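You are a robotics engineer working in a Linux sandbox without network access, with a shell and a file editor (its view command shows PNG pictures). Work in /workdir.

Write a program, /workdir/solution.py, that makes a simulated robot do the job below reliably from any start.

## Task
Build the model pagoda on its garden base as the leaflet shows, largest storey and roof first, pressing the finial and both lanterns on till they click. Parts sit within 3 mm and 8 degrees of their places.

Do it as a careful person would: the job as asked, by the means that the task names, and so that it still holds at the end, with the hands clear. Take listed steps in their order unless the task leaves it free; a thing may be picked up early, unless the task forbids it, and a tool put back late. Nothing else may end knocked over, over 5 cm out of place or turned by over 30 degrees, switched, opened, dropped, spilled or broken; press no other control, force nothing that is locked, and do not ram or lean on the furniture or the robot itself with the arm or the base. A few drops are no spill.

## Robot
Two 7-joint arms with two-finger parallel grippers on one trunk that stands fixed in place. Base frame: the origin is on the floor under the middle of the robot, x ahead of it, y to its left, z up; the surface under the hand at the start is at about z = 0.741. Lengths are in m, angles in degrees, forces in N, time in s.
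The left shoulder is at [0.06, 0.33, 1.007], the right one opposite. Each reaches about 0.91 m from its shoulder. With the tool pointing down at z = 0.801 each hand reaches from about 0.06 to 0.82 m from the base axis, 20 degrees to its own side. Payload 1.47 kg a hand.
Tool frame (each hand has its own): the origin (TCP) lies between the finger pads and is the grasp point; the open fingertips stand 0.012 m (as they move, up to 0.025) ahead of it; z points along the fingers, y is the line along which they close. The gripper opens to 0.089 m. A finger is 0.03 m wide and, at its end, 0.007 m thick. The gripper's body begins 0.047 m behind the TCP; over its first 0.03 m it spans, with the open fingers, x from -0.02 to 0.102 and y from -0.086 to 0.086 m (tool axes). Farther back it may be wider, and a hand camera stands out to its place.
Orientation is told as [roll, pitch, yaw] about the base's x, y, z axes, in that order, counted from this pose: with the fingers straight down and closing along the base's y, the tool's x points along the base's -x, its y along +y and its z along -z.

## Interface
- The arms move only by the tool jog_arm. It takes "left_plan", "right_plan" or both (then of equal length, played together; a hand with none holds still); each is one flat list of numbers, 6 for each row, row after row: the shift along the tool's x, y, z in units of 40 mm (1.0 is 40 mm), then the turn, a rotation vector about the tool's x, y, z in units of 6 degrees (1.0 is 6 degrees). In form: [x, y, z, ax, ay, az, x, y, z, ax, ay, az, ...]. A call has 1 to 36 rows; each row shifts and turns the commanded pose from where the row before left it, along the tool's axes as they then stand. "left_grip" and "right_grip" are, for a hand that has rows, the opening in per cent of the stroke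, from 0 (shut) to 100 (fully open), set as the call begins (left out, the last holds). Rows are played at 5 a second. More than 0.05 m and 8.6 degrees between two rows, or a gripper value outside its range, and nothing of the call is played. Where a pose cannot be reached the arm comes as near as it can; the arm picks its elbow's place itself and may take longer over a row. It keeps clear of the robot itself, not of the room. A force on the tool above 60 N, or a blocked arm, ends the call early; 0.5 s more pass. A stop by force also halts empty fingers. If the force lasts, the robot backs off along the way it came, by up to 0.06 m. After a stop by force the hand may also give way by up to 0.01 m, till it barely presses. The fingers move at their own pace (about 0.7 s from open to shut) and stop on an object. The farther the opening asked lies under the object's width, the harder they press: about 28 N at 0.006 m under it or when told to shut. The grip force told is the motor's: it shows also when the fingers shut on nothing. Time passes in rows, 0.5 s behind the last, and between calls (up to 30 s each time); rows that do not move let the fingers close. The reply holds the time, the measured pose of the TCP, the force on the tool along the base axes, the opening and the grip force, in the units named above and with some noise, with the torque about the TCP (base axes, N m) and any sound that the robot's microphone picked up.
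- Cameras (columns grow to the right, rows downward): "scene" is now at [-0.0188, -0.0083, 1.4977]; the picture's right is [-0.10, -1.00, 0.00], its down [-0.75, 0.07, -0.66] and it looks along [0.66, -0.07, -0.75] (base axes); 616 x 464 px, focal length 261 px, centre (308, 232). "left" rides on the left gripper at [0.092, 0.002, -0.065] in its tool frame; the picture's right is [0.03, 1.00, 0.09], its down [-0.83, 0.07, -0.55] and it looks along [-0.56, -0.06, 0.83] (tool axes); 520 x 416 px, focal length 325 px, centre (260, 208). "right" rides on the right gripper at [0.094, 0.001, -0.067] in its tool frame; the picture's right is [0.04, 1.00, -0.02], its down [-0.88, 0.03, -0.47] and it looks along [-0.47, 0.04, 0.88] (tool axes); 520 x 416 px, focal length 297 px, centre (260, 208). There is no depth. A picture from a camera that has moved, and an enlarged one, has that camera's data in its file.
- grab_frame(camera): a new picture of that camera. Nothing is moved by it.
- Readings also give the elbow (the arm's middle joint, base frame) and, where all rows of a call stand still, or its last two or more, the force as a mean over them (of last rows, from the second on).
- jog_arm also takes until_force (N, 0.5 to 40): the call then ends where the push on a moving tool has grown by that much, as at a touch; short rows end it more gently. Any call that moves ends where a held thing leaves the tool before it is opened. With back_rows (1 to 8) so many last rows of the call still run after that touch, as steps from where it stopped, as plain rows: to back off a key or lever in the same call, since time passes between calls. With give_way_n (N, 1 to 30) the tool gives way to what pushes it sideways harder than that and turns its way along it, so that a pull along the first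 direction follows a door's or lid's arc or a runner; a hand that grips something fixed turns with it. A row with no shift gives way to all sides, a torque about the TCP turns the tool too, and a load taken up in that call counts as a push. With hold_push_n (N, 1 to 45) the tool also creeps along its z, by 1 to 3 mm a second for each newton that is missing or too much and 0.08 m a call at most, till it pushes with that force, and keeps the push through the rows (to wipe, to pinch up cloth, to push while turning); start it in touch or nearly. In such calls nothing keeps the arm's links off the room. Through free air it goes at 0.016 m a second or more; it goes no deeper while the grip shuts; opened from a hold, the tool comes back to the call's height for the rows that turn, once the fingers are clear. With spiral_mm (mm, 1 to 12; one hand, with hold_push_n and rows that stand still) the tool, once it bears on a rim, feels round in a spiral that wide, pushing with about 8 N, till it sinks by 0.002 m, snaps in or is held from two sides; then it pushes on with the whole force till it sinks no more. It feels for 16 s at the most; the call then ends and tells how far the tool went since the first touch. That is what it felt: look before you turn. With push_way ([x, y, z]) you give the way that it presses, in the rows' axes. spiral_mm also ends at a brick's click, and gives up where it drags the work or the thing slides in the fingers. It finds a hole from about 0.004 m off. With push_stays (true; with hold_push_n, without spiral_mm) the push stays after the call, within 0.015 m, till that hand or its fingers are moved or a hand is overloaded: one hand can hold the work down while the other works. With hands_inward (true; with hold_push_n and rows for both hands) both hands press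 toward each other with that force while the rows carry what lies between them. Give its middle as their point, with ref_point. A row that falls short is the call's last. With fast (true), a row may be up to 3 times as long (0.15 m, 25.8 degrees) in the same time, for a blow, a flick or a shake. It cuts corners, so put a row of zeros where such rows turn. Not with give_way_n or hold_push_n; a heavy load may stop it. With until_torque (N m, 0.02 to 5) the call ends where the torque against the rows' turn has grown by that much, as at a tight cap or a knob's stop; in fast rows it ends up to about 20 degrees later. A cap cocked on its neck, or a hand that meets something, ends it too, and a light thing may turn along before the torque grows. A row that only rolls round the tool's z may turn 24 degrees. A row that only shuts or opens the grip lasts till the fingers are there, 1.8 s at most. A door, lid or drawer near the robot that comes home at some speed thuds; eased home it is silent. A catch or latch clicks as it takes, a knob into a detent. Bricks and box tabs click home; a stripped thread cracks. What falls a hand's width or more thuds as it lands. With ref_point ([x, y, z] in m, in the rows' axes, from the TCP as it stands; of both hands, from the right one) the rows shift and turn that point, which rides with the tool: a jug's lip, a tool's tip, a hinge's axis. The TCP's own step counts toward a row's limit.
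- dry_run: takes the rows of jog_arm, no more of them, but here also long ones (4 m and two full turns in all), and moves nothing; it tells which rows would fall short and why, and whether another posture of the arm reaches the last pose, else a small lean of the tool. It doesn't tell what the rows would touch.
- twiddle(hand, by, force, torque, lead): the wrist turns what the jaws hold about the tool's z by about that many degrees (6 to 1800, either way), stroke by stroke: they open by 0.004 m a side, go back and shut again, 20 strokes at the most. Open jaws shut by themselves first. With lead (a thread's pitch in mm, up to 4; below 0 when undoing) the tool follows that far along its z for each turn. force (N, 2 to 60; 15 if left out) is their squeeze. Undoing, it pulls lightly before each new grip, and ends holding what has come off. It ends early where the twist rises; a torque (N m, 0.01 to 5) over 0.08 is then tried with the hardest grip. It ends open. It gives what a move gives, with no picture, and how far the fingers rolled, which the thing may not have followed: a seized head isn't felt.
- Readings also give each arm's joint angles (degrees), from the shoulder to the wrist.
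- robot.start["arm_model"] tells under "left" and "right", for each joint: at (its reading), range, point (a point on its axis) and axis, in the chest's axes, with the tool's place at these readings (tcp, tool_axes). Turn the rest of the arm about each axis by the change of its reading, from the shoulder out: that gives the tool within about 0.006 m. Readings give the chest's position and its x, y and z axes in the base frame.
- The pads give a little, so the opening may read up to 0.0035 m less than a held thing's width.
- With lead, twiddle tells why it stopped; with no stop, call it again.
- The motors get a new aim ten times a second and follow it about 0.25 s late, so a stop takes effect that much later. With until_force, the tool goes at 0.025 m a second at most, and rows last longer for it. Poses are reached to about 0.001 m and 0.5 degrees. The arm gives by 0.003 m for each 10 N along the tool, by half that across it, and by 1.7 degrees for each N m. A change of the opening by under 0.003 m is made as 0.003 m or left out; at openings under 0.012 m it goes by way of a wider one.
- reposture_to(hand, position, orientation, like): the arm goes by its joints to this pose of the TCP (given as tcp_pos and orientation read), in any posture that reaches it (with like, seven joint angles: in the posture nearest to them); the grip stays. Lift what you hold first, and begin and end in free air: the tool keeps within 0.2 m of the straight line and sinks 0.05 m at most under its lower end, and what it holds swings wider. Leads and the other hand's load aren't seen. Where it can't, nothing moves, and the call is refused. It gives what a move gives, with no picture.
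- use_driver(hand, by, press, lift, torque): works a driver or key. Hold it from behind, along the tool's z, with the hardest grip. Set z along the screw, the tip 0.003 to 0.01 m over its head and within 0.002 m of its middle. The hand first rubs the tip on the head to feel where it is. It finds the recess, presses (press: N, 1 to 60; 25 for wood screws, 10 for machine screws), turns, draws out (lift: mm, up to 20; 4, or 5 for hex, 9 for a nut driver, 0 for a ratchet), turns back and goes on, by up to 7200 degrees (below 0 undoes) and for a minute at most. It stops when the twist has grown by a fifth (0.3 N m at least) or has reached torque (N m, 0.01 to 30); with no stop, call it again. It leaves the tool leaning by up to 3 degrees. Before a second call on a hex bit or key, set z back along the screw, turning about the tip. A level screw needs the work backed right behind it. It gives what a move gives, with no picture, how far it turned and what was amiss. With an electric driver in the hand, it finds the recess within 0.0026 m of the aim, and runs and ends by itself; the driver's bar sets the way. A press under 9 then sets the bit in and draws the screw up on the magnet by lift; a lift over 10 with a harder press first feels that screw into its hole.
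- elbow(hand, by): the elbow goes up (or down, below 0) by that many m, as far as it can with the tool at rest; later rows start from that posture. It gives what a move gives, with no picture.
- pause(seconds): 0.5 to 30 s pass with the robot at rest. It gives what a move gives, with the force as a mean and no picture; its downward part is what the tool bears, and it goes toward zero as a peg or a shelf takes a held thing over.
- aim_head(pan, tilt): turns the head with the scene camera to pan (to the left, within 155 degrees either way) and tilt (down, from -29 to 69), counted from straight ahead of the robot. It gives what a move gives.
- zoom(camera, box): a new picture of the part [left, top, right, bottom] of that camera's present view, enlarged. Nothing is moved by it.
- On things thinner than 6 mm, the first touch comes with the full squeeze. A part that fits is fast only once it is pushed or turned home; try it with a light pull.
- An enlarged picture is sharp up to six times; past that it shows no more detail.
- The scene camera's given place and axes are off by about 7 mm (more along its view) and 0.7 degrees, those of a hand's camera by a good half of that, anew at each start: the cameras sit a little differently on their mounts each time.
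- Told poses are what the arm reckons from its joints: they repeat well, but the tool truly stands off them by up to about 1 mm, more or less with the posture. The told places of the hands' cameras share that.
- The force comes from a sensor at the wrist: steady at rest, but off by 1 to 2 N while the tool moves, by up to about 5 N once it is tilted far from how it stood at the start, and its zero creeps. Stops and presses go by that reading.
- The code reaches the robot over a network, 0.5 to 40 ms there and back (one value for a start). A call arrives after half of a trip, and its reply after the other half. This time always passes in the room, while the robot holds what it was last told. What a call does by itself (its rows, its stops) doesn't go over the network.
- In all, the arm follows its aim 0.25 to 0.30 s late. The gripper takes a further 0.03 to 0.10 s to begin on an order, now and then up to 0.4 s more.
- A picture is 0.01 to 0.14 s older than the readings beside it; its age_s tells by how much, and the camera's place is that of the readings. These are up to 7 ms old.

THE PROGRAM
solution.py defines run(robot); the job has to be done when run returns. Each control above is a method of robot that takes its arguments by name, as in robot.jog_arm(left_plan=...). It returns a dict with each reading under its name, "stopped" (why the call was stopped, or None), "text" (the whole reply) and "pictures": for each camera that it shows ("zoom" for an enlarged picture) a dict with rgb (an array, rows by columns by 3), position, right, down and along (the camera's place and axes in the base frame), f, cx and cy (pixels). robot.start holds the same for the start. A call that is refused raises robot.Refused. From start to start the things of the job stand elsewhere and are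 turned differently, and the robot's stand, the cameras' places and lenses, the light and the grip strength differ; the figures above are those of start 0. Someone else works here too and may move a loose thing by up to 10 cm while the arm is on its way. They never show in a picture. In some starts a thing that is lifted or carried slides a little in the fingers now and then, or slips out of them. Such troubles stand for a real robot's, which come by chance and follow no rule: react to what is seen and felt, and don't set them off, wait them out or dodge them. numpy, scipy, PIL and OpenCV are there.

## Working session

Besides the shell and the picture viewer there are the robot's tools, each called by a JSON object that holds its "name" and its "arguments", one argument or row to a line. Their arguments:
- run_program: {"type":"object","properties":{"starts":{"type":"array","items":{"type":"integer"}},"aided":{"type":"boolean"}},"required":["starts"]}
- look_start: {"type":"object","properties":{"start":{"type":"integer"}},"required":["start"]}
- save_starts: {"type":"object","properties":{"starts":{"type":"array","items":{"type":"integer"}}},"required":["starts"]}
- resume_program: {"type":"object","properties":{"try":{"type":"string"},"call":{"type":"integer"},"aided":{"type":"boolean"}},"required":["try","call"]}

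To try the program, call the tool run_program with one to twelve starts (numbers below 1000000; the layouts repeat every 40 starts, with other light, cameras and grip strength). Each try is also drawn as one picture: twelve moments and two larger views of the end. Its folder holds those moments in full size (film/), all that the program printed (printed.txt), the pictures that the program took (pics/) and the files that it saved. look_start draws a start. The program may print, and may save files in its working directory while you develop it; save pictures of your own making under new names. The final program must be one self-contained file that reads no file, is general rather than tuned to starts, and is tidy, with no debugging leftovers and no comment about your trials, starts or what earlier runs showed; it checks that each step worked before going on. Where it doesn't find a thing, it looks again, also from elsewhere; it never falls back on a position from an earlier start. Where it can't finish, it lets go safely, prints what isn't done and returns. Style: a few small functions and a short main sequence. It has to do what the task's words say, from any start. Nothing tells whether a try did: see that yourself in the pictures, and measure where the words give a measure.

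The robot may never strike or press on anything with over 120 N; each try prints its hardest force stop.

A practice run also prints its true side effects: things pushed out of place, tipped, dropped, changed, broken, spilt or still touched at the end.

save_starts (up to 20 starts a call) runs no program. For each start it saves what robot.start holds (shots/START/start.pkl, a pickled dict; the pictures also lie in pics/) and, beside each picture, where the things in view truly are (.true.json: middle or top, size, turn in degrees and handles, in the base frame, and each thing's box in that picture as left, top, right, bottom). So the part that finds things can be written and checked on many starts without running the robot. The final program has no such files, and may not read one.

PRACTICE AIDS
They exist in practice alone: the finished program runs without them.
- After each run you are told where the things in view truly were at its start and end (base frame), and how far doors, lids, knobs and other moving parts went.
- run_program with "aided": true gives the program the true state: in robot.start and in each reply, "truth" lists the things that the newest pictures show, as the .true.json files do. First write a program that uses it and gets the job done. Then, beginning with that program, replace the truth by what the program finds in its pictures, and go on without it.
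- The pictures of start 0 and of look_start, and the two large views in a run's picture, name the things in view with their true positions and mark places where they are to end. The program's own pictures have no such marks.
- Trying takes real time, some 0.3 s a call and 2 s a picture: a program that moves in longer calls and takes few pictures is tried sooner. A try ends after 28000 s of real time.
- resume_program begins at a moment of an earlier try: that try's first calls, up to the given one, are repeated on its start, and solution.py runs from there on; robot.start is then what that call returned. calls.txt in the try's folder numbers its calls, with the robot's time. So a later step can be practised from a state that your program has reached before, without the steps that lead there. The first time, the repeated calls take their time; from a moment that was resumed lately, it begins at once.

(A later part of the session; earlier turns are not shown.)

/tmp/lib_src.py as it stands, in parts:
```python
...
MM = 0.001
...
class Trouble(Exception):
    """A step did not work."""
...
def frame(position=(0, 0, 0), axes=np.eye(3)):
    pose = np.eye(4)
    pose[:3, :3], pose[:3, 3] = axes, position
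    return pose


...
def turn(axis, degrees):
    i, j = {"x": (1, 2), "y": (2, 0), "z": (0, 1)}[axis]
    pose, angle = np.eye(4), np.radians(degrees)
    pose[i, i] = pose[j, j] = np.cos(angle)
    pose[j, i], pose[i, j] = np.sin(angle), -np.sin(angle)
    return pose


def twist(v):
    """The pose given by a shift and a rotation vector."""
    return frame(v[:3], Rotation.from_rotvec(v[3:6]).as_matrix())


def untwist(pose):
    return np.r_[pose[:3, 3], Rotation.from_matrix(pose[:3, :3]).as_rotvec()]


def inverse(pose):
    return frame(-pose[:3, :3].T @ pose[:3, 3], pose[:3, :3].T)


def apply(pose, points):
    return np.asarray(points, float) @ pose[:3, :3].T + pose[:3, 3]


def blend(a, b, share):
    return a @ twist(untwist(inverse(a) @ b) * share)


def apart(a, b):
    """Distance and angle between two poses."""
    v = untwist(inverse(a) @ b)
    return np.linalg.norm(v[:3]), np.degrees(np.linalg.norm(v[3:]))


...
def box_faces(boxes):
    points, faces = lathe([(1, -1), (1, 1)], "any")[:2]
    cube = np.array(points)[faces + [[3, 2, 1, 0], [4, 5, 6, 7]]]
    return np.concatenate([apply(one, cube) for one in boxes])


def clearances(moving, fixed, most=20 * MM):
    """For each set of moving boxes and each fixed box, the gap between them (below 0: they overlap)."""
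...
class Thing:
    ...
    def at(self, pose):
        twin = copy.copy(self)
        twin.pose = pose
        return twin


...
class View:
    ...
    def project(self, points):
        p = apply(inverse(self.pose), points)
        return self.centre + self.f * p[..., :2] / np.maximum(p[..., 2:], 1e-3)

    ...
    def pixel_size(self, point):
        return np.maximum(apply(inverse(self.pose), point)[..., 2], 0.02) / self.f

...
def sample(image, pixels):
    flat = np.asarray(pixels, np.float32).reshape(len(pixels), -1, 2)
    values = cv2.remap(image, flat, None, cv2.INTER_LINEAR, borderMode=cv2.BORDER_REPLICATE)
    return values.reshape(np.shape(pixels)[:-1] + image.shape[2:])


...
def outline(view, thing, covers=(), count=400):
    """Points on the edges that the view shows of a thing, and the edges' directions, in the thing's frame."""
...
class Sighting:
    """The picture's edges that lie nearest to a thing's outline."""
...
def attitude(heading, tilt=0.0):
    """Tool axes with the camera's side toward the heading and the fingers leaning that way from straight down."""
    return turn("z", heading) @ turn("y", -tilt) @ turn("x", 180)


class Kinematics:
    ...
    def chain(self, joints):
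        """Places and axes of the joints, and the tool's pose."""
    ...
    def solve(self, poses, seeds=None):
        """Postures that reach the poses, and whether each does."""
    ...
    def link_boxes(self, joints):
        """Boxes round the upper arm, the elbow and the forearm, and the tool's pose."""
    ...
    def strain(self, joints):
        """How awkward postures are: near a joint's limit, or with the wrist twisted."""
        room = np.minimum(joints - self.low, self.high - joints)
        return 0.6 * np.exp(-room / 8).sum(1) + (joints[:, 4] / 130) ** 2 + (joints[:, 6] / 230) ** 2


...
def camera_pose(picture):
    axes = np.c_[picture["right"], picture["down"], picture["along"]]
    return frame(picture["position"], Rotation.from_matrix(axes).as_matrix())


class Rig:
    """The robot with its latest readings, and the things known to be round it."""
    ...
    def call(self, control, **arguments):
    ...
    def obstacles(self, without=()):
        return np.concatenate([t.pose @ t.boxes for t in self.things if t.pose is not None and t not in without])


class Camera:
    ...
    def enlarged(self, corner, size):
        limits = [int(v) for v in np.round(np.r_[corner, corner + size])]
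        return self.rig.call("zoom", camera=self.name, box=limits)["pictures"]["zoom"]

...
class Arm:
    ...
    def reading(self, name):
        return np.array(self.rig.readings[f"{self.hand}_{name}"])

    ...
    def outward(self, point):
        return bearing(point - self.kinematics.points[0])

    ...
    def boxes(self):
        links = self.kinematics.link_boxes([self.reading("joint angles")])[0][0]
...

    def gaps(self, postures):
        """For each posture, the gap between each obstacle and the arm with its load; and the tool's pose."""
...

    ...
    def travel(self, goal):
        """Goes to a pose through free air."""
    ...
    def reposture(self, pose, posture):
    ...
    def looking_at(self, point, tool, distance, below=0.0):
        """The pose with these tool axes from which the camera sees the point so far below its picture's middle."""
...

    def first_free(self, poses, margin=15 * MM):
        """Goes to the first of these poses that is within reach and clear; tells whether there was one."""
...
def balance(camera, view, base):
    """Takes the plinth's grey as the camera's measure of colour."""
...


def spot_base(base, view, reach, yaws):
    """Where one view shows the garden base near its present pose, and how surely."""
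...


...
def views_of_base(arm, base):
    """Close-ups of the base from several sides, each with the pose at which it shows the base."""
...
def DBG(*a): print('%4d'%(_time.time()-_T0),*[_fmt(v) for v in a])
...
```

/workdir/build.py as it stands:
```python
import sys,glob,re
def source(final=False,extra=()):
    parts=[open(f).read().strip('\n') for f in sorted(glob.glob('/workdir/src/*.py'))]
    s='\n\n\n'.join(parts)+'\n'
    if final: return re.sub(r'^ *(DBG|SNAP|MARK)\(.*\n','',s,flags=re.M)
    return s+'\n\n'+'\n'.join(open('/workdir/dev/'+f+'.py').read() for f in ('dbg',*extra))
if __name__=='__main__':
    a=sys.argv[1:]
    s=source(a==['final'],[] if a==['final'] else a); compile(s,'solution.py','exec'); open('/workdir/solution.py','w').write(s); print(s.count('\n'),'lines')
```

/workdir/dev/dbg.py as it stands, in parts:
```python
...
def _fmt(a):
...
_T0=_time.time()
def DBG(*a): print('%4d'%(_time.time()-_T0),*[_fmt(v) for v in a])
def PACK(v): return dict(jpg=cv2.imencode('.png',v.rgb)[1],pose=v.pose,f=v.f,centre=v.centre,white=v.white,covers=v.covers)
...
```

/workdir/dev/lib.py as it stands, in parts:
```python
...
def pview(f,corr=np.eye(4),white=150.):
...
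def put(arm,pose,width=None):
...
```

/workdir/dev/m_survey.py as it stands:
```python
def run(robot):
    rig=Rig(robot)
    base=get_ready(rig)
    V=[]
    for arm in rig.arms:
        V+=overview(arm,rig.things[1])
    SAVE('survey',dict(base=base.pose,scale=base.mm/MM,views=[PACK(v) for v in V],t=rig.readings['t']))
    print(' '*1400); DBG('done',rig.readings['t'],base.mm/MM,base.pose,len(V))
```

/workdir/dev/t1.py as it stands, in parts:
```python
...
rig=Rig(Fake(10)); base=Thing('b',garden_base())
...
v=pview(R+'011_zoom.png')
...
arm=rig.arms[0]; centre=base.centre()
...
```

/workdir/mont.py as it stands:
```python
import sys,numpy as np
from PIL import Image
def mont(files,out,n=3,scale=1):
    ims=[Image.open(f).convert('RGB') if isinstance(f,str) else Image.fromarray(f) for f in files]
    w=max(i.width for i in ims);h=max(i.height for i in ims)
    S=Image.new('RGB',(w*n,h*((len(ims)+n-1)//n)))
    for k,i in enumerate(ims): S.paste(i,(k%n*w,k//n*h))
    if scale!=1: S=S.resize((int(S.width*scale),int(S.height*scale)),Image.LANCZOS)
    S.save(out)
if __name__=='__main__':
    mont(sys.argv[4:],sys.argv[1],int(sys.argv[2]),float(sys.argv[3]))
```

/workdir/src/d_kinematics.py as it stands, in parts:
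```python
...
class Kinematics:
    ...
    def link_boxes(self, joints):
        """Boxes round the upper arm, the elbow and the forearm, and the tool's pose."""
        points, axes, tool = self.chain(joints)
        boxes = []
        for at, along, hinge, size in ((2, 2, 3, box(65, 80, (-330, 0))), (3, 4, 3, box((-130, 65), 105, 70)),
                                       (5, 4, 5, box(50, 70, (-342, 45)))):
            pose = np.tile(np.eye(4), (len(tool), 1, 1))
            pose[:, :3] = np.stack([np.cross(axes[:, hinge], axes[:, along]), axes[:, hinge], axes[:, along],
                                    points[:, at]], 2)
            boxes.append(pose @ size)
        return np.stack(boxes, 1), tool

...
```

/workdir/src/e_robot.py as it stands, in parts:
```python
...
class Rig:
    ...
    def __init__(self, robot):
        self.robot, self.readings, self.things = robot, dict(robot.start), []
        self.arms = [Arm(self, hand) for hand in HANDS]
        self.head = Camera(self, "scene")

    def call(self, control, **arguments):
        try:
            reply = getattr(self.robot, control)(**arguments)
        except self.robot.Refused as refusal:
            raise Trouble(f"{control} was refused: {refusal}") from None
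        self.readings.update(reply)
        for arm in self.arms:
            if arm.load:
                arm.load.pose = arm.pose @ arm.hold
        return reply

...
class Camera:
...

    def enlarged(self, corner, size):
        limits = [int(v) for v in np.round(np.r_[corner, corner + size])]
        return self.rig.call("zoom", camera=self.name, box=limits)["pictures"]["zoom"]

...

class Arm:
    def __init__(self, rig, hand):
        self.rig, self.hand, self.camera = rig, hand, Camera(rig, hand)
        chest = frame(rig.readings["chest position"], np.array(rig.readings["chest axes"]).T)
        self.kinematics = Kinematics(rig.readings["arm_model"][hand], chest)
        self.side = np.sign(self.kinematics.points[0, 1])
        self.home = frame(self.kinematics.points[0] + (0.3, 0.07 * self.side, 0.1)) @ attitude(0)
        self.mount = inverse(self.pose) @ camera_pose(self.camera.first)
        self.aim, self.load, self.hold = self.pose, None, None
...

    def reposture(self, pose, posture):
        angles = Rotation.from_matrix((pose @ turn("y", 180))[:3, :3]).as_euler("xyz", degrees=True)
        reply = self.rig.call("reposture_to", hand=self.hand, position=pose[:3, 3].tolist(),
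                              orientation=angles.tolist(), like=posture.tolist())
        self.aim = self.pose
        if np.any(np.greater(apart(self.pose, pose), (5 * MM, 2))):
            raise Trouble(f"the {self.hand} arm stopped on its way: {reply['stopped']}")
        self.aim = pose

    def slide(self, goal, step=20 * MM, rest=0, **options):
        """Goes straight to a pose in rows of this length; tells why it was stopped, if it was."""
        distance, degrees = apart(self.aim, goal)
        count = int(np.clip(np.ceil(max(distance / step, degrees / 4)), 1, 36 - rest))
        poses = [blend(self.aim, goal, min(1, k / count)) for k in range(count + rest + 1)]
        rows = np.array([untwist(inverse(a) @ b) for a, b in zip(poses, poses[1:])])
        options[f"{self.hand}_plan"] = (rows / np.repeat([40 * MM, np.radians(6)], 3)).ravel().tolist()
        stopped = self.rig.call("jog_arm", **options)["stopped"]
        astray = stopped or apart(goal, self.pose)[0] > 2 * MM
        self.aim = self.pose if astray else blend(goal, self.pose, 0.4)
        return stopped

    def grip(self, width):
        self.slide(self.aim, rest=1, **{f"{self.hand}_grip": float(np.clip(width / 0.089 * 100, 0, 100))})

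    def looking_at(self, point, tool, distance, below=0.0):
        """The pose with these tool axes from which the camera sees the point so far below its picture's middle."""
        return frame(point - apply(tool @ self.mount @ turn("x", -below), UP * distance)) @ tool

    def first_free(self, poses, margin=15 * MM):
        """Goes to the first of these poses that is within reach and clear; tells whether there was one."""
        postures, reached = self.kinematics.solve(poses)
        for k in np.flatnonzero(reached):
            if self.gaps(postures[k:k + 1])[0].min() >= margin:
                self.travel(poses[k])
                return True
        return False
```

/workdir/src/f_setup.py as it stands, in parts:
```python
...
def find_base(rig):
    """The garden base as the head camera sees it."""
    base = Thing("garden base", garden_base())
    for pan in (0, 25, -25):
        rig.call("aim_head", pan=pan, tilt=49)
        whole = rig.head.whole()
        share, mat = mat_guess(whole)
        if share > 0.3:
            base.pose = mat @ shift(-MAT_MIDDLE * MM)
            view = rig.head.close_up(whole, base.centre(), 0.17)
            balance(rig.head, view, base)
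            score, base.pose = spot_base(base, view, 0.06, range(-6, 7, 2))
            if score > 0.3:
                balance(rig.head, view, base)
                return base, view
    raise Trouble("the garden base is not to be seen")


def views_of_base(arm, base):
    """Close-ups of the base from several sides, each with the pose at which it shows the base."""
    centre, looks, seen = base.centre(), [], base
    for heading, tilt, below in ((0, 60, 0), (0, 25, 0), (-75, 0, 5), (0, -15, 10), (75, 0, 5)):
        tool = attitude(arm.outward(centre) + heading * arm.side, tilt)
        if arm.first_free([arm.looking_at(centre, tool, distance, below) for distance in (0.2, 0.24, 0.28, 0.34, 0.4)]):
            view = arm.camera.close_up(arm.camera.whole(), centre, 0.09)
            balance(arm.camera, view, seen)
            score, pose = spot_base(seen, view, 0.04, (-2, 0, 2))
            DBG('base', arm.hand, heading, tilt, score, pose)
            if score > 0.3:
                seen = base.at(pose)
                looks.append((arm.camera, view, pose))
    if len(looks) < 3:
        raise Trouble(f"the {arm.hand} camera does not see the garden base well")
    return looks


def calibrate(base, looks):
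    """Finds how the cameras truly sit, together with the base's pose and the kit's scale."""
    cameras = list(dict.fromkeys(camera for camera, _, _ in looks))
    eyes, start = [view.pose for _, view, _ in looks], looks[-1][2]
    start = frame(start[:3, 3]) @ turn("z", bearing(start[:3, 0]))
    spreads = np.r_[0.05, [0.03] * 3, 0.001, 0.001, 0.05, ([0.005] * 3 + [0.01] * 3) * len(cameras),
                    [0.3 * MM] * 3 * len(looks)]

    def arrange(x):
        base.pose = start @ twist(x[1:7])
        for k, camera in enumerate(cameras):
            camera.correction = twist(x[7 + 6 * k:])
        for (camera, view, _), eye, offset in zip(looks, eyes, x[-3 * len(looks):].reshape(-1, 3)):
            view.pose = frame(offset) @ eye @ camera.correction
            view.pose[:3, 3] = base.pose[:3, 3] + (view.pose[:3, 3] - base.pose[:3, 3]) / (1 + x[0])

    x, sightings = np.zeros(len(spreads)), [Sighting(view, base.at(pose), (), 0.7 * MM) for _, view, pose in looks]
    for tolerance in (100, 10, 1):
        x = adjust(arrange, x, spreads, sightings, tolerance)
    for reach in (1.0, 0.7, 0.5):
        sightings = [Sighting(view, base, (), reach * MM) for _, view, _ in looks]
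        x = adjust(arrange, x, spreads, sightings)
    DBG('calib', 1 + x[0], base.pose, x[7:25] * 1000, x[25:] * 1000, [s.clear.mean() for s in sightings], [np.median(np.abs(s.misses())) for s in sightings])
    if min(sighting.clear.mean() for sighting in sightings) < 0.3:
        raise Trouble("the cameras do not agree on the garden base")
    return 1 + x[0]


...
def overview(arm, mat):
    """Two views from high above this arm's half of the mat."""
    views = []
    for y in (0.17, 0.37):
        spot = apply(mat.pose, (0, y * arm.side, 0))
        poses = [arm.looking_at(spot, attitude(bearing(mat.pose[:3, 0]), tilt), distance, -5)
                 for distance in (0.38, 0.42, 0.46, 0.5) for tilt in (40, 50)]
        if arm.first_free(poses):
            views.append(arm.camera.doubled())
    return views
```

View /workdir/pics/m.png

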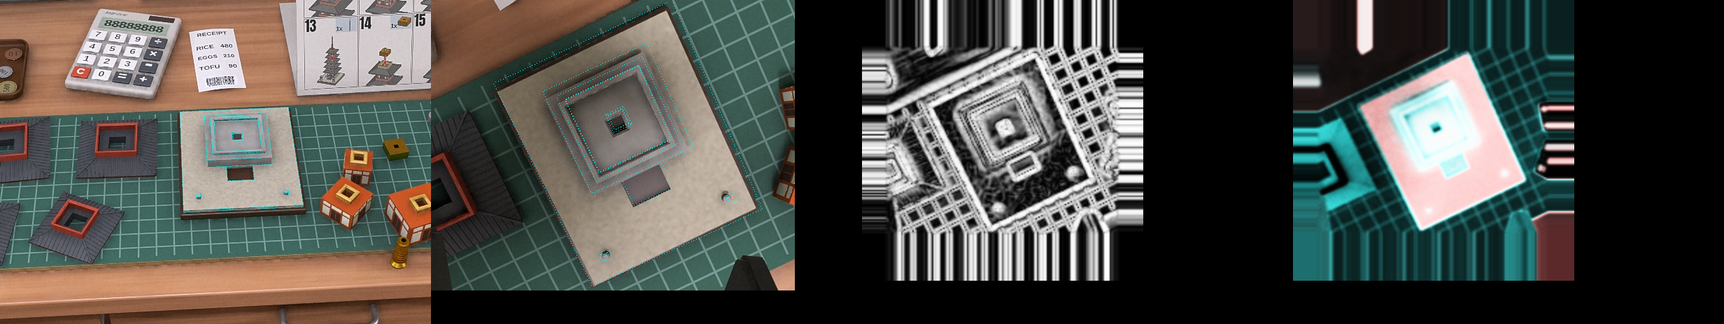

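```bash
cd /workdir/dev; cat >> t1.py <<'E'
tool = attitude(arm.outward(centre), 60); P=arm.looking_at(centre,tool,.24,0); q,ok=arm.kinematics.solve([P])
L,T=arm.kinematics.link_boxes(q); print(L[0][:,:3,3],T[0]); O=rig.obstacles(); print(O[1]); print(clearances(L[0][:,None],O[:3])); print(arm.gaps(q)[0])
put(arm,arm.looking_at(centre,attitude(arm.outward(centre),25),.24,0)); v.covers=box_faces(np.concatenate([a.boxes() for a in rig.arms]))
print(len(outline(v,base,v.covers)[0]),len(outline(v,base)[0]))
for k,b in enumerate(arm.boxes()): print(k,len(outline(v,base,box_faces([b]))[0]),end='; ')
for a,b in (('007_scene','008_zoom'),('010_left','011_zoom')):
    w=pview(R+a+'.png'); z=pview(R+b+'.png'); g=np.stack(np.meshgrid(np.arange(10,500,4.),np.arange(10,400,4.)),-1)
    A=sample(z.rgb,g).reshape(-1,3); B=sample(w.rgb,(g-z.centre)/z.f*w.f+w.centre).reshape(-1,3)
    print(); print(np.percentile(A,[10,50,90],axis=0)/np.percentile(B,[10,50,90],axis=0),A.mean(0),w.rgb.mean((0,1)))
E
python3 t1.py | tail -n +9
```

```text
[[0.247 0.232 1.414]
 [0.193 0.26  1.235]
 [0.398 0.152 0.788]] [[ 0.436 -0.488  0.756  0.584]
 [-0.244 -0.873 -0.423  0.046]
 [ 0.866  0.    -0.5    0.874]
 [ 0.     0.     0.     1.   ]]
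[[ 0.13  -0.053 -0.001  0.368]
 [ 0.008  0.898  0.001 -0.033]
 [ 0.    -0.002  0.332  0.394]
 [ 0.     0.     0.     1.   ]]
[[ 0.02   0.02   0.02 ]
 [ 0.02   0.02   0.02 ]
 [-0.031 -0.139  0.02 ]]
[[-0.031 -0.139  0.02   0.02   0.02   0.02   0.02   0.02   0.02   0.02   0.02   0.002  0.02   0.02   0.02   0.02   0.02   0.02   0.02   0.02   0.02   0.02   0.02
   0.02   0.02   0.02   0.02   0.02   0.02   0.02   0.02   0.02 ]]
0 338
0 338; 1 338; 2 0; 3 338; 4 338; 5 338; 6 338; 7 338; 8 338; 9 338; 10 338; 11 338; 12 338; 13 338; 14 338; 15 338; 16 338; 17 338; 18 338; 
[[0.951 0.972 0.957]
 [1.007 1.    1.   ]
 [1.036 1.022 1.006]] [129.567 120.498 110.236] [144.504 125.245 119.818]

[[1.172 1.056 1.133]
 [1.139 1.023 1.11 ]
 [1.157 1.032 1.111]] [94.542 94.547 84.685] [89.8   91.244 75.082]
```

```bash
cd /workdir && cat > ed.py <<'E'
def sub(f,a,b,n=1):
    p='/workdir/src/'+f+'.py' if '/' not in f else f
    s=open(p).read(); assert s.count(a)>=1,('missing',a[:70]); assert n==0 or s.count(a)==n,('many',s.count(a),a[:70]); open(p,'w').write(s.replace(a,b))
def between(f,a,b,new):
    p='/workdir/src/'+f+'.py' if '/' not in f else f
    s=open(p).read(); i=s.index(a); j=s.index(b,i+1) if b else len(s); open(p,'w').write(s[:i]+new+s[j:])
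E
python3 - <<'E'
from ed import *
sub('d_kinematics',"        boxes = []\n","        axes, boxes = axes * np.sign(self.axes.sum(1))[:, None], []\n")
between('e_robot','    def enlarged','class Arm','''    def enlarged(self, whole, corner, size):
        """An enlarged picture, with its colours brought into line with the whole view's."""
        left, top, right, bottom = (int(v) for v in np.round(np.r_[corner, corner + size]))
        picture = self.rig.call("zoom", camera=self.name, box=[left, top, right, bottom])["pictures"]["zoom"]
        gain = (whole.rgb[top:bottom, left:right].mean((0, 1)) + 1) / (np.mean(picture["rgb"], (0, 1)) + 1)
        return {**picture, "rgb": np.minimum(picture["rgb"] * gain, 255)}

    def whole(self):
        return self.view(self.rig.call("grab_frame", camera=self.name)["pictures"][self.name])

    def doubled(self):
        """The whole view, put together from four enlarged quarters."""
        whole, half = self.whole(), self.size / 2
        rows = [[self.enlarged(whole, half * (u, v), half) for u in (0, 1)] for v in (0, 1)]
        return self.view({**rows[0][0], "rgb": np.vstack([np.hstack([p["rgb"] for p in row]) for row in rows])})

    def close_up(self, whole, point, radius):
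        """An enlarged view of what the present whole view shows within a radius of the point."""
        size = self.size * np.clip(2.2 * radius / whole.pixel_size(point) / self.size[1], 1 / 6, 1)
        return self.view(self.enlarged(whole, np.clip(whole.project(point) - size / 2, 0, self.size - size), size))


''')
sub('f_setup',"            balance(rig.head, view, base)\n            score","            score")
between('f_setup','def views_of_base','def calibrate','''def views_of_base(arm, base):
    """Close-ups of the base from five unlike attitudes, each with the pose at which it shows the base."""
    centre, looks, used = base.centre(), [], [arm.pose]
    poses = [arm.looking_at(centre, attitude(arm.outward(centre) + heading, tilt) @ turn("z", roll), distance)
             for distance in (0.21, 0.25, 0.29) for heading in (0, -40, 40) for tilt in (0, 20, 40, 60)
             for roll in (0, -40, 40, -80, 80)]
    poses = arm.within_reach(poses)
    while poses and len(looks) < 5 and len(used) < 8:
        used.append(max(poses, key=lambda pose: round(min(apart(pose, old)[1] for old in used))))
        arm.travel(used[-1])
        view = arm.camera.close_up(arm.camera.whole(), centre, 0.09)
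        score, pose = spot_base(base, view, 0.04, (-2, 0, 2))
        DBG('base', arm.hand, used[-1], arm.reading("joint angles"), score, pose)
        if score > 0.25:
            base = base.at(pose)
            balance(arm.camera, view, base)
            looks.append((arm.camera, view, pose))
    if len(looks) < 4:
        raise Trouble(f"the {arm.hand} camera does not see the garden base well")
    return looks


''')
between('e_robot','    def first_free',None,'''    def within_reach(self, poses):
        """Those of the poses that the arm can take up with room to spare."""
        postures, reached = self.kinematics.solve(poses)
        roomy = (self.gaps(postures)[0].min(1) >= 15 * MM) & (self.kinematics.strain(postures) < 0.7)
        return [pose for pose, good in zip(poses, reached & roomy) if good]
''')
sub('f_setup','''        if arm.first_free(poses):
            views.append''','''        for pose in arm.within_reach(poses)[:1]:
            arm.travel(pose)
            views.append''')
E
python3 build.py m_survey
```

```text
993 lines
```

{"name": "run_program", "arguments": {
  "starts": [10],
  "aided": true
}}

```text
start 10: the program ran to its end; ended at 67 s after 70 calls; force stops 0; side effects: none; picture: runs/011_start10/film.png
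truly, at the start (base frame, m): pagoda storey middle [0.576, -0.215, 0.776], turned 110.0 degrees; pagoda roof middle [0.695, 0.243, 0.767], turned -173.0 degrees; pagoda storey middle [0.607, -0.401, 0.773], turned 22.0 degrees; pagoda roof middle [0.697, 0.114, 0.767], turned -89.0 degrees; pagoda storey middle [0.597, -0.141, 0.773], turned -40.0 degrees; pagoda roof middle [0.575, 0.263, 0.767], turned -96.0 degrees; pagoda storey middle [0.583, -0.299, 0.773], turned 17.0 degrees; pagoda roof middle [0.579, 0.151, 0.767], turned 156.0 degrees; pagoda storey middle [0.649, -0.159, 0.773], turned -100.0 degrees; pagoda roof middle [0.735, 0.355, 0.767], turned -99.0 degrees; heart pillar middle [0.743, -0.41, 0.889], turned 60.0 degrees; spire block middle [0.684, -0.208, 0.763], turned -168.0 degrees; ringed spire middle [0.531, -0.19, 0.769], turned -77.0 degrees; stone stair middle [0.671, -0.402, 0.764], turned -172.0 degrees; stone lantern middle [0.738, -0.265, 0.776], turned -146.0 degrees; stone lantern middle [0.714, -0.374, 0.766], turned -103.0 degrees
truly, at the end (base frame, m): pagoda storey middle [0.576, -0.215, 0.776], turned 110.0 degrees; pagoda roof middle [0.695, 0.243, 0.767], turned -173.0 degrees; pagoda storey middle [0.607, -0.401, 0.773], turned 22.0 degrees; pagoda roof middle [0.697, 0.114, 0.767], turned -89.0 degrees; pagoda storey middle [0.597, -0.141, 0.773], turned -40.0 degrees; pagoda roof middle [0.575, 0.263, 0.767], turned -96.0 degrees; pagoda storey middle [0.583, -0.299, 0.773], turned 17.0 degrees; pagoda roof middle [0.579, 0.151, 0.767], turned 156.0 degrees; pagoda storey middle [0.649, -0.159, 0.773], turned -100.0 degrees; pagoda roof middle [0.735, 0.355, 0.767], turned -99.0 degrees; heart pillar middle [0.743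, -0.41, 0.889], turned 60.0 degrees; spire block middle [0.684, -0.208, 0.763], turned -168.0 degrees; ringed spire middle [0.531, -0.19, 0.769], turned -77.0 degrees; stone stair middle [0.671, -0.402, 0.764], turned -172.0 degrees; spire finial middle [0.654, -0.369, 0.769], turned -167.0 degrees; stone lantern middle [0.738, -0.265, 0.776], turned -146.0 degrees
0 32.30 4.10 90.10 16.40 44.40 -134.60] 0.563 <690.7 -24.9 761.6 y2.2 t0.7>
  35 base right <621.9 -21.0 882.2 y-93.5 t160.0> [39.10 28.60 -8.00 97.80 -15.90 40.70 136.30] 0.606 <688.1 -25.1 760.8 y1.9 t0.3>
  38 base right <544.6 68.9 894.4 y72.1 t120.0> [63.50 27.30 -12.10 108.40 -78.60 48.80 45.50] 0.521 <688.1 -22.1 759.3 y2.6 t0.7>
  43 base right <665.2 -78.2 876.3 y67.1 t140.0> [0.80 29.90 18.60 103.60 47.10 29.90 -90.20] 0.699 <691.1 -27.6 760.9 y2.3 t0.7>
  47 base right <569.5 -126.3 895.9 y-32.1 t120.0> [13.70 18.60 3.40 147.80 -11.30 -46.60 41.60] 0.682 <688.5 -27.1 759.4 y2.2 t0.7>
  49 calib 0.999 <686.9 -28.6 757.5 y2.0 t0.0> [-0.11 0.51 -0.30 0.01 -0.41 4.55 -1.33 -0.29 0.13 -1.97 4.67 6.06 0.28 1.59 0.31 6.02 -2.37 4.35] [-0.00 0.00 -0.00 0.02 -0.10 0.08 -0.05 0.05 -0.02 0.01 -0.13 -0.13 -0.08 -0.10 0.01 0.03 0.21 -0.06 -0.05 0.07 0.04 0.01 0.03 -0.03 0.02 -0.01 0.05 0.01 -0.15 -0.04 0.08 0.13 0.11] [0.39 0.40 0.69 0.61 0.48 0.34 0.50 0.51 0.51 0.51 0.58] [1.34 1.30 1.38 0.93 1.22 1.15 1.53 1.25 1.39 1.02 1.14]
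                                                                                                                                                                                                                                                                                                                                                                                                                                                                                                                                                                                                                                                                                                                                                                                                                                                                                                                                                                                                                                                                                                                                                                                                                                                                                                                                                                                                                                                        
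  61 done 67.400 0.999 <686.9 -28.6 757.5 y2.0 t0.0> 4
```

```bash
cd /workdir && python3 - <<'E'
from ed import *
sub('f_setup','''    x, sightings = np.zeros(len(spreads)), [Sighting(view, base.at(pose), (), 0.7 * MM) for _, view, pose in looks]
''','''    x, sightings = np.zeros(len(spreads)), []
    for _, view, pose in looks:
        base.pose = pose
        sightings.append(Sighting(view, base, (), 0.7 * MM))
''')
sub('dev/dbg.py',"def DBG(*a): print('%4d'%(_time.time()-_T0),*[_fmt(v) for v in a])","""_OUT=[None]
def DBG(*a): print('%4d'%(_time.time()-_T0),*[_fmt(v) for v in a],file=_OUT[0],flush=True)""")
sub('dev/m_survey.py',"    rig=Rig(robot)","    _OUT[0]=open('dbg.txt','w'); rig=Rig(robot)")
sub('dev/m_survey.py',"print(' '*1400); ","rig.call('aim_head',pan=150,tilt=0); ")
E
python3 build.py m_survey
```

```text
997 lines
```

{"name": "run_program", "arguments": {
  "starts": [10,7],
  "aided": true
}}

```text
start 10: the program crashed; ended at 59 s after 47 calls; force stops 0; side effects: none; picture: runs/012_start10/film.png
truly, at the start (base frame, m): pagoda storey middle [0.576, -0.215, 0.776], turned 110.0 degrees; pagoda roof middle [0.695, 0.243, 0.767], turned -173.0 degrees; pagoda storey middle [0.607, -0.401, 0.773], turned 22.0 degrees; pagoda roof middle [0.697, 0.114, 0.767], turned -89.0 degrees; pagoda storey middle [0.597, -0.141, 0.773], turned -40.0 degrees; pagoda roof middle [0.575, 0.263, 0.767], turned -96.0 degrees; pagoda storey middle [0.583, -0.299, 0.773], turned 17.0 degrees; pagoda roof middle [0.579, 0.151, 0.767], turned 156.0 degrees; pagoda storey middle [0.649, -0.159, 0.773], turned -100.0 degrees; pagoda roof middle [0.735, 0.355, 0.767], turned -99.0 degrees; heart pillar middle [0.743, -0.41, 0.889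], turned 60.0 degrees; spire block middle [0.684, -0.208, 0.763], turned -168.0 degrees; ringed spire middle [0.531, -0.19, 0.769], turned -77.0 degrees; stone stair middle [0.671, -0.402, 0.764], turned -172.0 degrees; stone lantern middle [0.738, -0.265, 0.776], turned -146.0 degrees; stone lantern middle [0.714, -0.374, 0.766], turned -103.0 degrees
truly, at the end (base frame, m): pagoda storey middle [0.576, -0.215, 0.776], turned 110.0 degrees; pagoda roof middle [0.695, 0.243, 0.767], turned -173.0 degrees; pagoda storey middle [0.607, -0.401, 0.773], turned 22.0 degrees; pagoda roof middle [0.697, 0.114, 0.767], turned -89.0 degrees; pagoda storey middle [0.597, -0.141, 0.773], turned -40.0 degrees; pagoda roof middle [0.575, 0.263, 0.767], turned -96.0 degrees; pagoda storey middle [0.583, -0.299, 0.773], turned 17.0 degrees; pagoda roof middle [0.579, 0.151, 0.767], turned 156.0 degrees; pagoda storey middle [0.649, -0.159, 0.773], turned -100.0 degrees; pagoda roof middle [0.735, 0.355, 0.767], turned -99.0 degrees; heart pillar middle [0.743, -0.41, 0.889], turned 60.0 degrees; spire block middle [0.684, -0.208, 0.763], turned -168.0 degrees; ringed spire middle [0.531, -0.19, 0.769], turned -77.0 degrees; stone stair middle [0.671, -0.402, 0.764], turned -172.0 degrees; stone lantern middle [0.738, -0.265, 0.776], turned -146.0 degrees; stone lantern middle [0.714, -0.374, 0.766], turned -103.0 degrees
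Traceback (most recent call last):
  File "solution.py", line 995, in run
    V+=overview(arm,rig.things[1])
       ~~~~~~~~^^^^^^^^^^^^^^^^^^^
  File "solution.py", line 969, in overview
    arm.travel(pose)
    ~~~~~~~~~~^^^^^^
  File "solution.py", line 776, in travel
    self.reposture(pose, posture)
    ~~~~~~~~~~~~~~^^^^^^^^^^^^^^^
  File "solution.py", line 780, in reposture
    reply = self.rig.call("reposture_to", hand=self.hand, position=pose[:3, 3].tolist(),
  File "solution.py", line 655, in call
    raise Trouble(f"{control} was refused: {refusal}") from None
<run_path>.Trouble: reposture_to was refused: it found no way there; nothing moved

start 7: the program ran to its end; ended at 71 s after 69 calls; force stops 0; side effects: none; picture: runs/012_start7/film.png
truly, at the start (base frame, m): pagoda storey middle [0.517, -0.23, 0.769], turned -77.0 degrees; pagoda roof middle [0.679, 0.217, 0.76], turned -88.0 degrees; pagoda storey middle [0.521, -0.155, 0.766], turned 68.0 degrees; pagoda roof middle [0.567, 0.269, 0.76], turned 84.0 degrees; pagoda storey middle [0.558, -0.396, 0.766], turned -105.0 degrees; pagoda roof middle [0.566, 0.144, 0.76], turned 171.0 degrees; pagoda storey middle [0.494, -0.297, 0.766], turned 42.0 degrees; pagoda roof middle [0.729, 0.392, 0.758], turned 12.0 degrees; pagoda storey middle [0.604, -0.183, 0.766], turned 118.0 degrees; pagoda roof middle [0.655, 0.089, 0.76], turned -114.0 degrees; heart pillar middle [0.621, -0.412, 0.879], turned -33.0 degrees; spire block middle [0.569, -0.217, 0.756], turned 93.0 degrees; ringed spire middle [0.581, -0.481, 0.762], turned -113.0 degrees; stone stair middle [0.658, -0.201, 0.757], turned -142.0 degrees; spire finial middle [0.638, -0.465, 0.75], turned -56.0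 degrees; stone lantern middle [0.662, -0.271, 0.769], turned 20.0 degrees
truly, at the end (base frame, m): pagoda storey middle [0.517, -0.23, 0.769], turned -77.0 degrees; pagoda roof middle [0.679, 0.217, 0.76], turned -88.0 degrees; pagoda storey middle [0.521, -0.155, 0.766], turned 68.0 degrees; pagoda roof middle [0.567, 0.269, 0.76], turned 84.0 degrees; pagoda storey middle [0.558, -0.396, 0.766], turned -105.0 degrees; pagoda roof middle [0.566, 0.144, 0.76], turned 171.0 degrees; pagoda storey middle [0.494, -0.297, 0.766], turned 42.0 degrees; pagoda roof middle [0.729, 0.392, 0.758], turned 12.0 degrees; pagoda storey middle [0.604, -0.183, 0.766], turned 118.0 degrees; pagoda roof middle [0.655, 0.089, 0.76], turned -114.0 degrees; heart pillar middle [0.621, -0.412, 0.879], turned -33.0 degrees; spire block middle [0.569, -0.217, 0.756], turned 93.0 degrees; ringed spire middle [0.581, -0.481, 0.762], turned -113.0 degrees; stone stair middle [0.658, -0.201, 0.757], turned -142.0 degrees; spire finial middle [0.638, -0.465, 0.75], turned -56.0 degrees; stone lantern middle [0.662, -0.271, 0.769], turned 20.0 degrees
```

```bash
cd /workdir && cat runs/01[23]*/dbg.txt
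```

```text
  11 base left <652.3 9.9 890.4 y-149.8 t160.0> [21.00 33.90 5.00 88.00 15.80 44.80 -134.30] 0.524 <690.3 -24.5 761.3 y1.6 t2.1>
  16 base left <629.1 -7.2 885.5 y91.4 t160.0> [40.30 32.10 -7.50 91.80 -14.90 43.10 134.80] 0.627 <691.6 -29.1 753.9 y2.3 t0.3>
  20 base left <534.9 -93.2 886.7 y-74.2 t120.0> [66.10 29.80 -12.80 106.20 -77.80 48.40 45.40] 0.545 <691.9 -18.8 755.3 y2.2 t0.2>
  24 base left <579.4 49.3 882.3 y-29.2 t120.0> [27.00 25.30 0.70 139.30 -1.90 -44.50 0.10] 0.659 <691.3 -23.2 751.1 y2.5 t0.3>
  27 base left <673.3 12.7 892.1 y-69.2 t160.0> [18.70 37.60 6.80 81.80 13.60 47.40 -53.60] 0.678 <689.8 -21.0 753.2 y2.3 t0.2>
  32 base right <654.6 -31.0 892.1 y147.7 t160.0> [19.50 32.30 4.70 90.10 16.20 44.40 -134.50] 0.563 <690.6 -25.0 761.3 y2.1 t0.7>
  38 base right <621.9 -21.0 882.1 y-93.5 t160.0> [39.10 28.50 -8.00 98.20 -16.00 40.10 136.50] 0.606 <688.3 -25.2 760.9 y1.8 t0.3>
  40 base right <544.6 68.9 894.2 y72.1 t120.0> [63.20 27.20 -11.80 108.70 -79.10 48.60 45.70] 0.511 <688.1 -22.3 759.4 y2.6 t0.7>
  45 base right <665.2 -78.2 876.2 y67.1 t140.0> [0.50 30.00 19.00 103.60 46.70 29.90 -89.80] 0.696 <691.1 -27.8 760.8 y2.3 t0.7>
  49 base right <569.5 -126.2 895.8 y-32.1 t120.0> [13.60 18.80 3.10 147.80 -12.00 -47.00 42.10] 0.686 <688.7 -27.2 759.4 y2.2 t0.7>
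  51 calib 0.998 <691.1 -24.5 756.6 y2.4 t0.0> [1.37 2.45 2.24 -5.72 8.97 12.88 0.07 -3.40 -3.77 -1.11 3.67 -1.56 -3.02 -3.64 5.23 -8.29 9.71 -1.99] [-0.00 -0.00 -0.01 0.29 0.03 0.17 -0.07 -0.14 0.12 0.19 -0.39 -0.09 -0.18 -0.46 0.06 0.34 0.19 -0.14 -0.10 0.20 0.03 -0.12 0.17 0.01 -0.26 -0.09 -0.05 0.09 0.44 -0.03 -0.16 0.06 -0.08] [0.85 0.88 0.85 0.84 0.89 0.86 0.87 0.85 0.83 0.88 0.85] [0.23 0.16 0.29 0.20 0.24 0.20 0.23 0.29 0.21 0.27 0.23]
  12 base left <603.7 -39.8 874.6 y-153.8 t180.0> [33.70 42.60 0.80 70.80 -0.70 66.50 -119.10] 0.628 <642.1 -33.7 747.2 y-4.2 t0.1>
  15 base left <470.9 28.2 880.5 y-93.0 t120.0> [38.90 18.10 0.10 155.00 5.80 -53.10 -40.90] 0.581 <641.0 -39.5 742.3 y-4.3 t0.5>
  20 base left <562.5 -35.1 866.5 y86.8 t160.0> [46.80 26.50 -8.30 103.80 -17.90 37.20 139.30] 0.623 <645.2 -40.5 746.8 y-4.2 t0.2>
  25 base left <593.0 118.2 874.8 y-14.6 t120.0> [-4.10 21.50 11.50 120.00 83.50 49.80 -93.30] 0.587 <636.8 -44.3 747.4 y-4.3 t0.3>
  28 base left <610.3 -38.1 874.6 y-73.8 t180.0> [33.60 43.80 0.40 68.80 -0.40 67.50 -39.70] 0.537 <636.2 -39.8 748.8 y-5.0 t1.9>
  33 base right <563.5 -44.2 860.9 y149.0 t160.0> [19.20 19.70 8.00 115.30 20.00 31.90 -137.90] 0.604 <644.1 -38.8 740.3 y-4.6 t0.2>
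  38 base right <561.9 -65.3 856.2 y-92.2 t160.0> [38.20 18.40 -7.80 117.90 -21.90 31.10 140.40] 0.613 <647.5 -36.2 742.4 y-4.6 t0.3>
  43 base right <506.4 -50.8 870.3 y87.6 t120.0> [37.20 21.90 -1.80 151.30 7.20 -53.10 -40.00] 0.635 <647.6 -35.4 741.3 y-4.3 t0.2>
  45 base right <539.5 -122.7 861.5 y-30.8 t120.0> [16.80 24.10 1.80 151.20 -10.10 -55.50 40.20] 0.606 <647.4 -30.4 744.2 y-4.4 t0.2>
  49 base right <626.4 -2.4 862.8 y68.4 t180.0> [29.00 42.70 1.60 72.90 -1.40 64.70 -37.50] 0.521 <638.5 -37.4 742.1 y-4.8 t1.3>
  51 calib 0.983 <640.7 -38.2 750.5 y-4.4 t0.0> [0.36 -6.79 10.01 11.19 1.32 2.73 -2.27 0.78 -1.31 5.89 -6.31 3.82 1.36 3.31 -5.93 -0.35 3.09 0.40] [0.04 -0.00 -0.01 -0.13 0.10 -0.24 0.11 -0.02 0.24 0.72 -0.46 0.46 0.12 0.11 -0.02 0.67 0.09 -0.05 -0.25 0.09 -0.05 -0.49 -0.01 -0.27 -0.14 0.22 0.06 -0.40 0.05 0.10 -0.26 -0.18 -0.22] [0.82 0.87 0.84 0.84 0.86 0.86 0.87 0.88 0.89 0.87 0.84] [0.43 0.27 0.20 0.67 0.22 0.42 0.17 0.20 0.19 0.16 0.43]
  64 done 71.400 0.983 <640.7 -38.2 750.5 y-4.4 t0.0> 4
```

```bash
cd /workdir/dev && python3 -c "
from lib import *
F=sorted(glob.glob('../runs/012_start7/pics/*.png'))
last=None
for f in F[3:]:
    p=picture(f); P=camera_pose(p)
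    if 'zoom' in f: print(f[-12:],untwist(inverse(last)@P)*[1e3,1e3,1e3,57,57,57],p.get('age_s'))
    last=P
print({k:v for k,v in p.items() if k!='rgb'})
" | cut -c1-400; tail -n +8 ../runs/012_start7/calls.txt | head -12 | tr '\n' ';'
```

```text
008_zoom.png [ 0.     0.     0.     0.    -0.002 -0.002] 0.111
011_zoom.png [-0.042  0.081  0.041  0.009  0.01  -0.009] 0.13
016_zoom.png [ 0.013  0.124  0.067 -0.006  0.005  0.005] 0.12
021_zoom.png [-0.139 -0.103  0.013 -0.001 -0.005 -0.001] 0.113
026_zoom.png [-0.105  0.095  0.007  0.    -0.014 -0.018] 0.114
029_zoom.png [ 0.122 -0.065 -0.029  0.    -0.     0.013] 0.113
034_zoom.png [-0.16  -0.06   0.028  0.01  -0.012  0.006] 0.138
038_zoom.png [-0.038  0.048 -0.079 -0.001  0.    -0.003] 0.123
043_zoom.png [ 0.     0.     0.    -0.002 -0.     0.002] 0.113
046_zoom.png [ 0.013 -0.096  0.024 -0.002  0.014 -0.011] 0.118
051_zoom.png [ 0.094 -0.025 -0.024  0.008 -0.002  0.007] 0.139
055_zoom.png [ 0.559 -0.336  0.185 -0.029  0.048  0.055] 0.123
057_zoom.png [ 0.199 -0.022  0.008 -0.008  0.003  0.023] 0.13
058_zoom.png [ 0.     0.     0.    -0.002  0.009  0.005] 0.114
059_zoom.png [-0.101  0.033  0.094 -0.002  0.006 -0.003] 0.131
062_zoom.png [ 0.     0.     0.    -0.    -0.01  -0.013] 0.138
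063_zoom.png [ 0.002 -0.022 -0.098 -0.    -0.007 -0.011] 0.111
064_zoom.png [ 0.099 -0.011  0.004 -0.007 -0.009 -0.003] 0.128
065_zoom.png [ 0.     0.     0.    -0.    -0.008 -0.002] 0.112
068_zoom.png [ 0.297 -0.109  0.003  0.009 -0.017  0.012] 0.132
069_zoom.png [ 0.098 -0.01  -0.101  0.003 -0.017  0.006] 0.116
070_zoom.png [ 0.     0.     0.     0.003 -0.012 -0.002] 0.123
071_zoom.png [-0.097  0.103 -0.006 -0.    -0.02   0.012] 0.107
075_zoom.png [ 0.098 -0.009 -0.102  0.009  0.012  0.017] 0.136
076_zoom.png [-0.102 -0.003 -0.098  0.006  0.012  0.011] 0.12
077_zoom.png [-0.003 -0.1    0.006  0.     0.009  0.006] 0.137
078_zoom.png [-0.1    0.003  0.002  0.     0.006  0.003] 0.111
{'position': [0.5134, -0.4102, 1.1259], 'right': [-0.0293, -0.9994, -0.0187], 'down': [-0.9975, 0.0304, -0.0637], 'along': [0.0642, 0.0167, -0.9978], 'f': 661.4, 'cx': 0.0, 'cy': 0.0, 'age_s': 0.111}
8 14.1 s reposture_to;9 14.2 s grab_frame;10 14.2 s zoom;11 17.3 s reposture_to;12 18.2 s reposture_to;13 18.2 s grab_frame;14 18.3 s zoom;15 22.6 s reposture_to;16 23.5 s reposture_to;17 23.5 s grab_frame;18 23.6 s zoom;19 28.9 s reposture_to;
```

```bash
cd /workdir && python3 - <<'E'
from ed import *
between('e_robot','    def reposture','    def grip','''    def reposture(self, pose, posture):
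        """Goes by the joints; if the robot refuses that, the tool is led along the same path."""
        angles = Rotation.from_matrix((pose @ turn("y", 180))[:3, :3]).as_euler("xyz", degrees=True)
        try:
            stopped = self.rig.call("reposture_to", hand=self.hand, position=pose[:3, 3].tolist(),
                                    orientation=angles.tolist(), like=posture.tolist())["stopped"]
            self.note_aim(pose, stopped)
        except Trouble:
            DBG('refused', self.hand, pose, posture)
            now = self.reading("joint angles")
            path = list(self.kinematics.chain(np.linspace(now, posture, 3 + int(np.abs(posture - now).max() / 2.5)))[2])
            stopped = self.follow(path[1:-1] + [pose, pose])
        if np.any(np.greater(apart(self.pose, pose), (5 * MM, 2))):
            raise Trouble(f"the {self.hand} arm stopped on its way: {stopped}")

    def note_aim(self, goal, stopped):
        """Keeps track of the commanded pose, from which the next rows count."""
        self.aim = self.pose if stopped or apart(goal, self.pose)[0] > 2 * MM else blend(goal, self.pose, 0.4)

    def follow(self, poses, **options):
        """Leads the tool through these poses, one a row; tells why it was stopped, if it was."""
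        for first in range(0, len(poses), 36):
            stretch = poses[first:first + 36]
            rows = np.array([untwist(inverse(a) @ b) for a, b in zip([self.aim] + stretch, stretch)])
            options[f"{self.hand}_plan"] = (rows / np.repeat([40 * MM, np.radians(6)], 3)).ravel().tolist()
            stopped = self.rig.call("jog_arm", **options)["stopped"]
            self.note_aim(stretch[-1], stopped)
            if stopped:
                return stopped
        return None

    def slide(self, goal, step=20 * MM, rest=0, **options):
        """Goes straight to a pose in rows of this length, then rests for some rows."""
        distance, degrees = apart(self.aim, goal)
        count = int(np.ceil(max(distance / step, degrees / 4, 1)))
        return self.follow([blend(self.aim, goal, min(1, (k + 1) / count)) for k in range(count + rest)], **options)

''')
sub('e_robot','''    def whole(self):
''','''    def whole(self):
        if self.rig.readings["t"] < self.rig.moved + 0.4:
            self.rig.call("pause", seconds=0.5)
''')
sub('e_robot','''        self.readings.update(reply)
''','''        self.readings.update(reply)
        if control == "reposture_to":
            self.moved = reply["t"]
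''')
sub('e_robot',"self.robot, self.readings, self.things = robot, dict(robot.start), []","self.robot, self.readings, self.things, self.moved = robot, dict(robot.start), [], 0.0")
sub('f_setup',"[0.3 * MM] * 3 * len(looks)]","([0.0003] * 3 + [0.001] * 3) * len(looks)]")
sub('f_setup',"x[-3 * len(looks):].reshape(-1, 3)):\n            view.pose = frame(offset) @ eye @ camera.correction","x[-6 * len(looks):].reshape(-1, 6)):\n            view.pose = eye @ camera.correction @ twist(offset)")
sub('f_setup',"x[25:] * 1000, ","np.abs(x[25:].reshape(-1, 6)).max(0) * 1000, ")
sub('dev/m_survey.py',"    V=[]\n","    w=rig.head.whole(); V=[rig.head.close_up(w,apply(rig.things[1].pose,p),r) for p,r in (((0,.27,0),.2),((.08,-.27,.08),.23))]\n")
E
python3 build.py m_survey
```

```text
1017 lines
```

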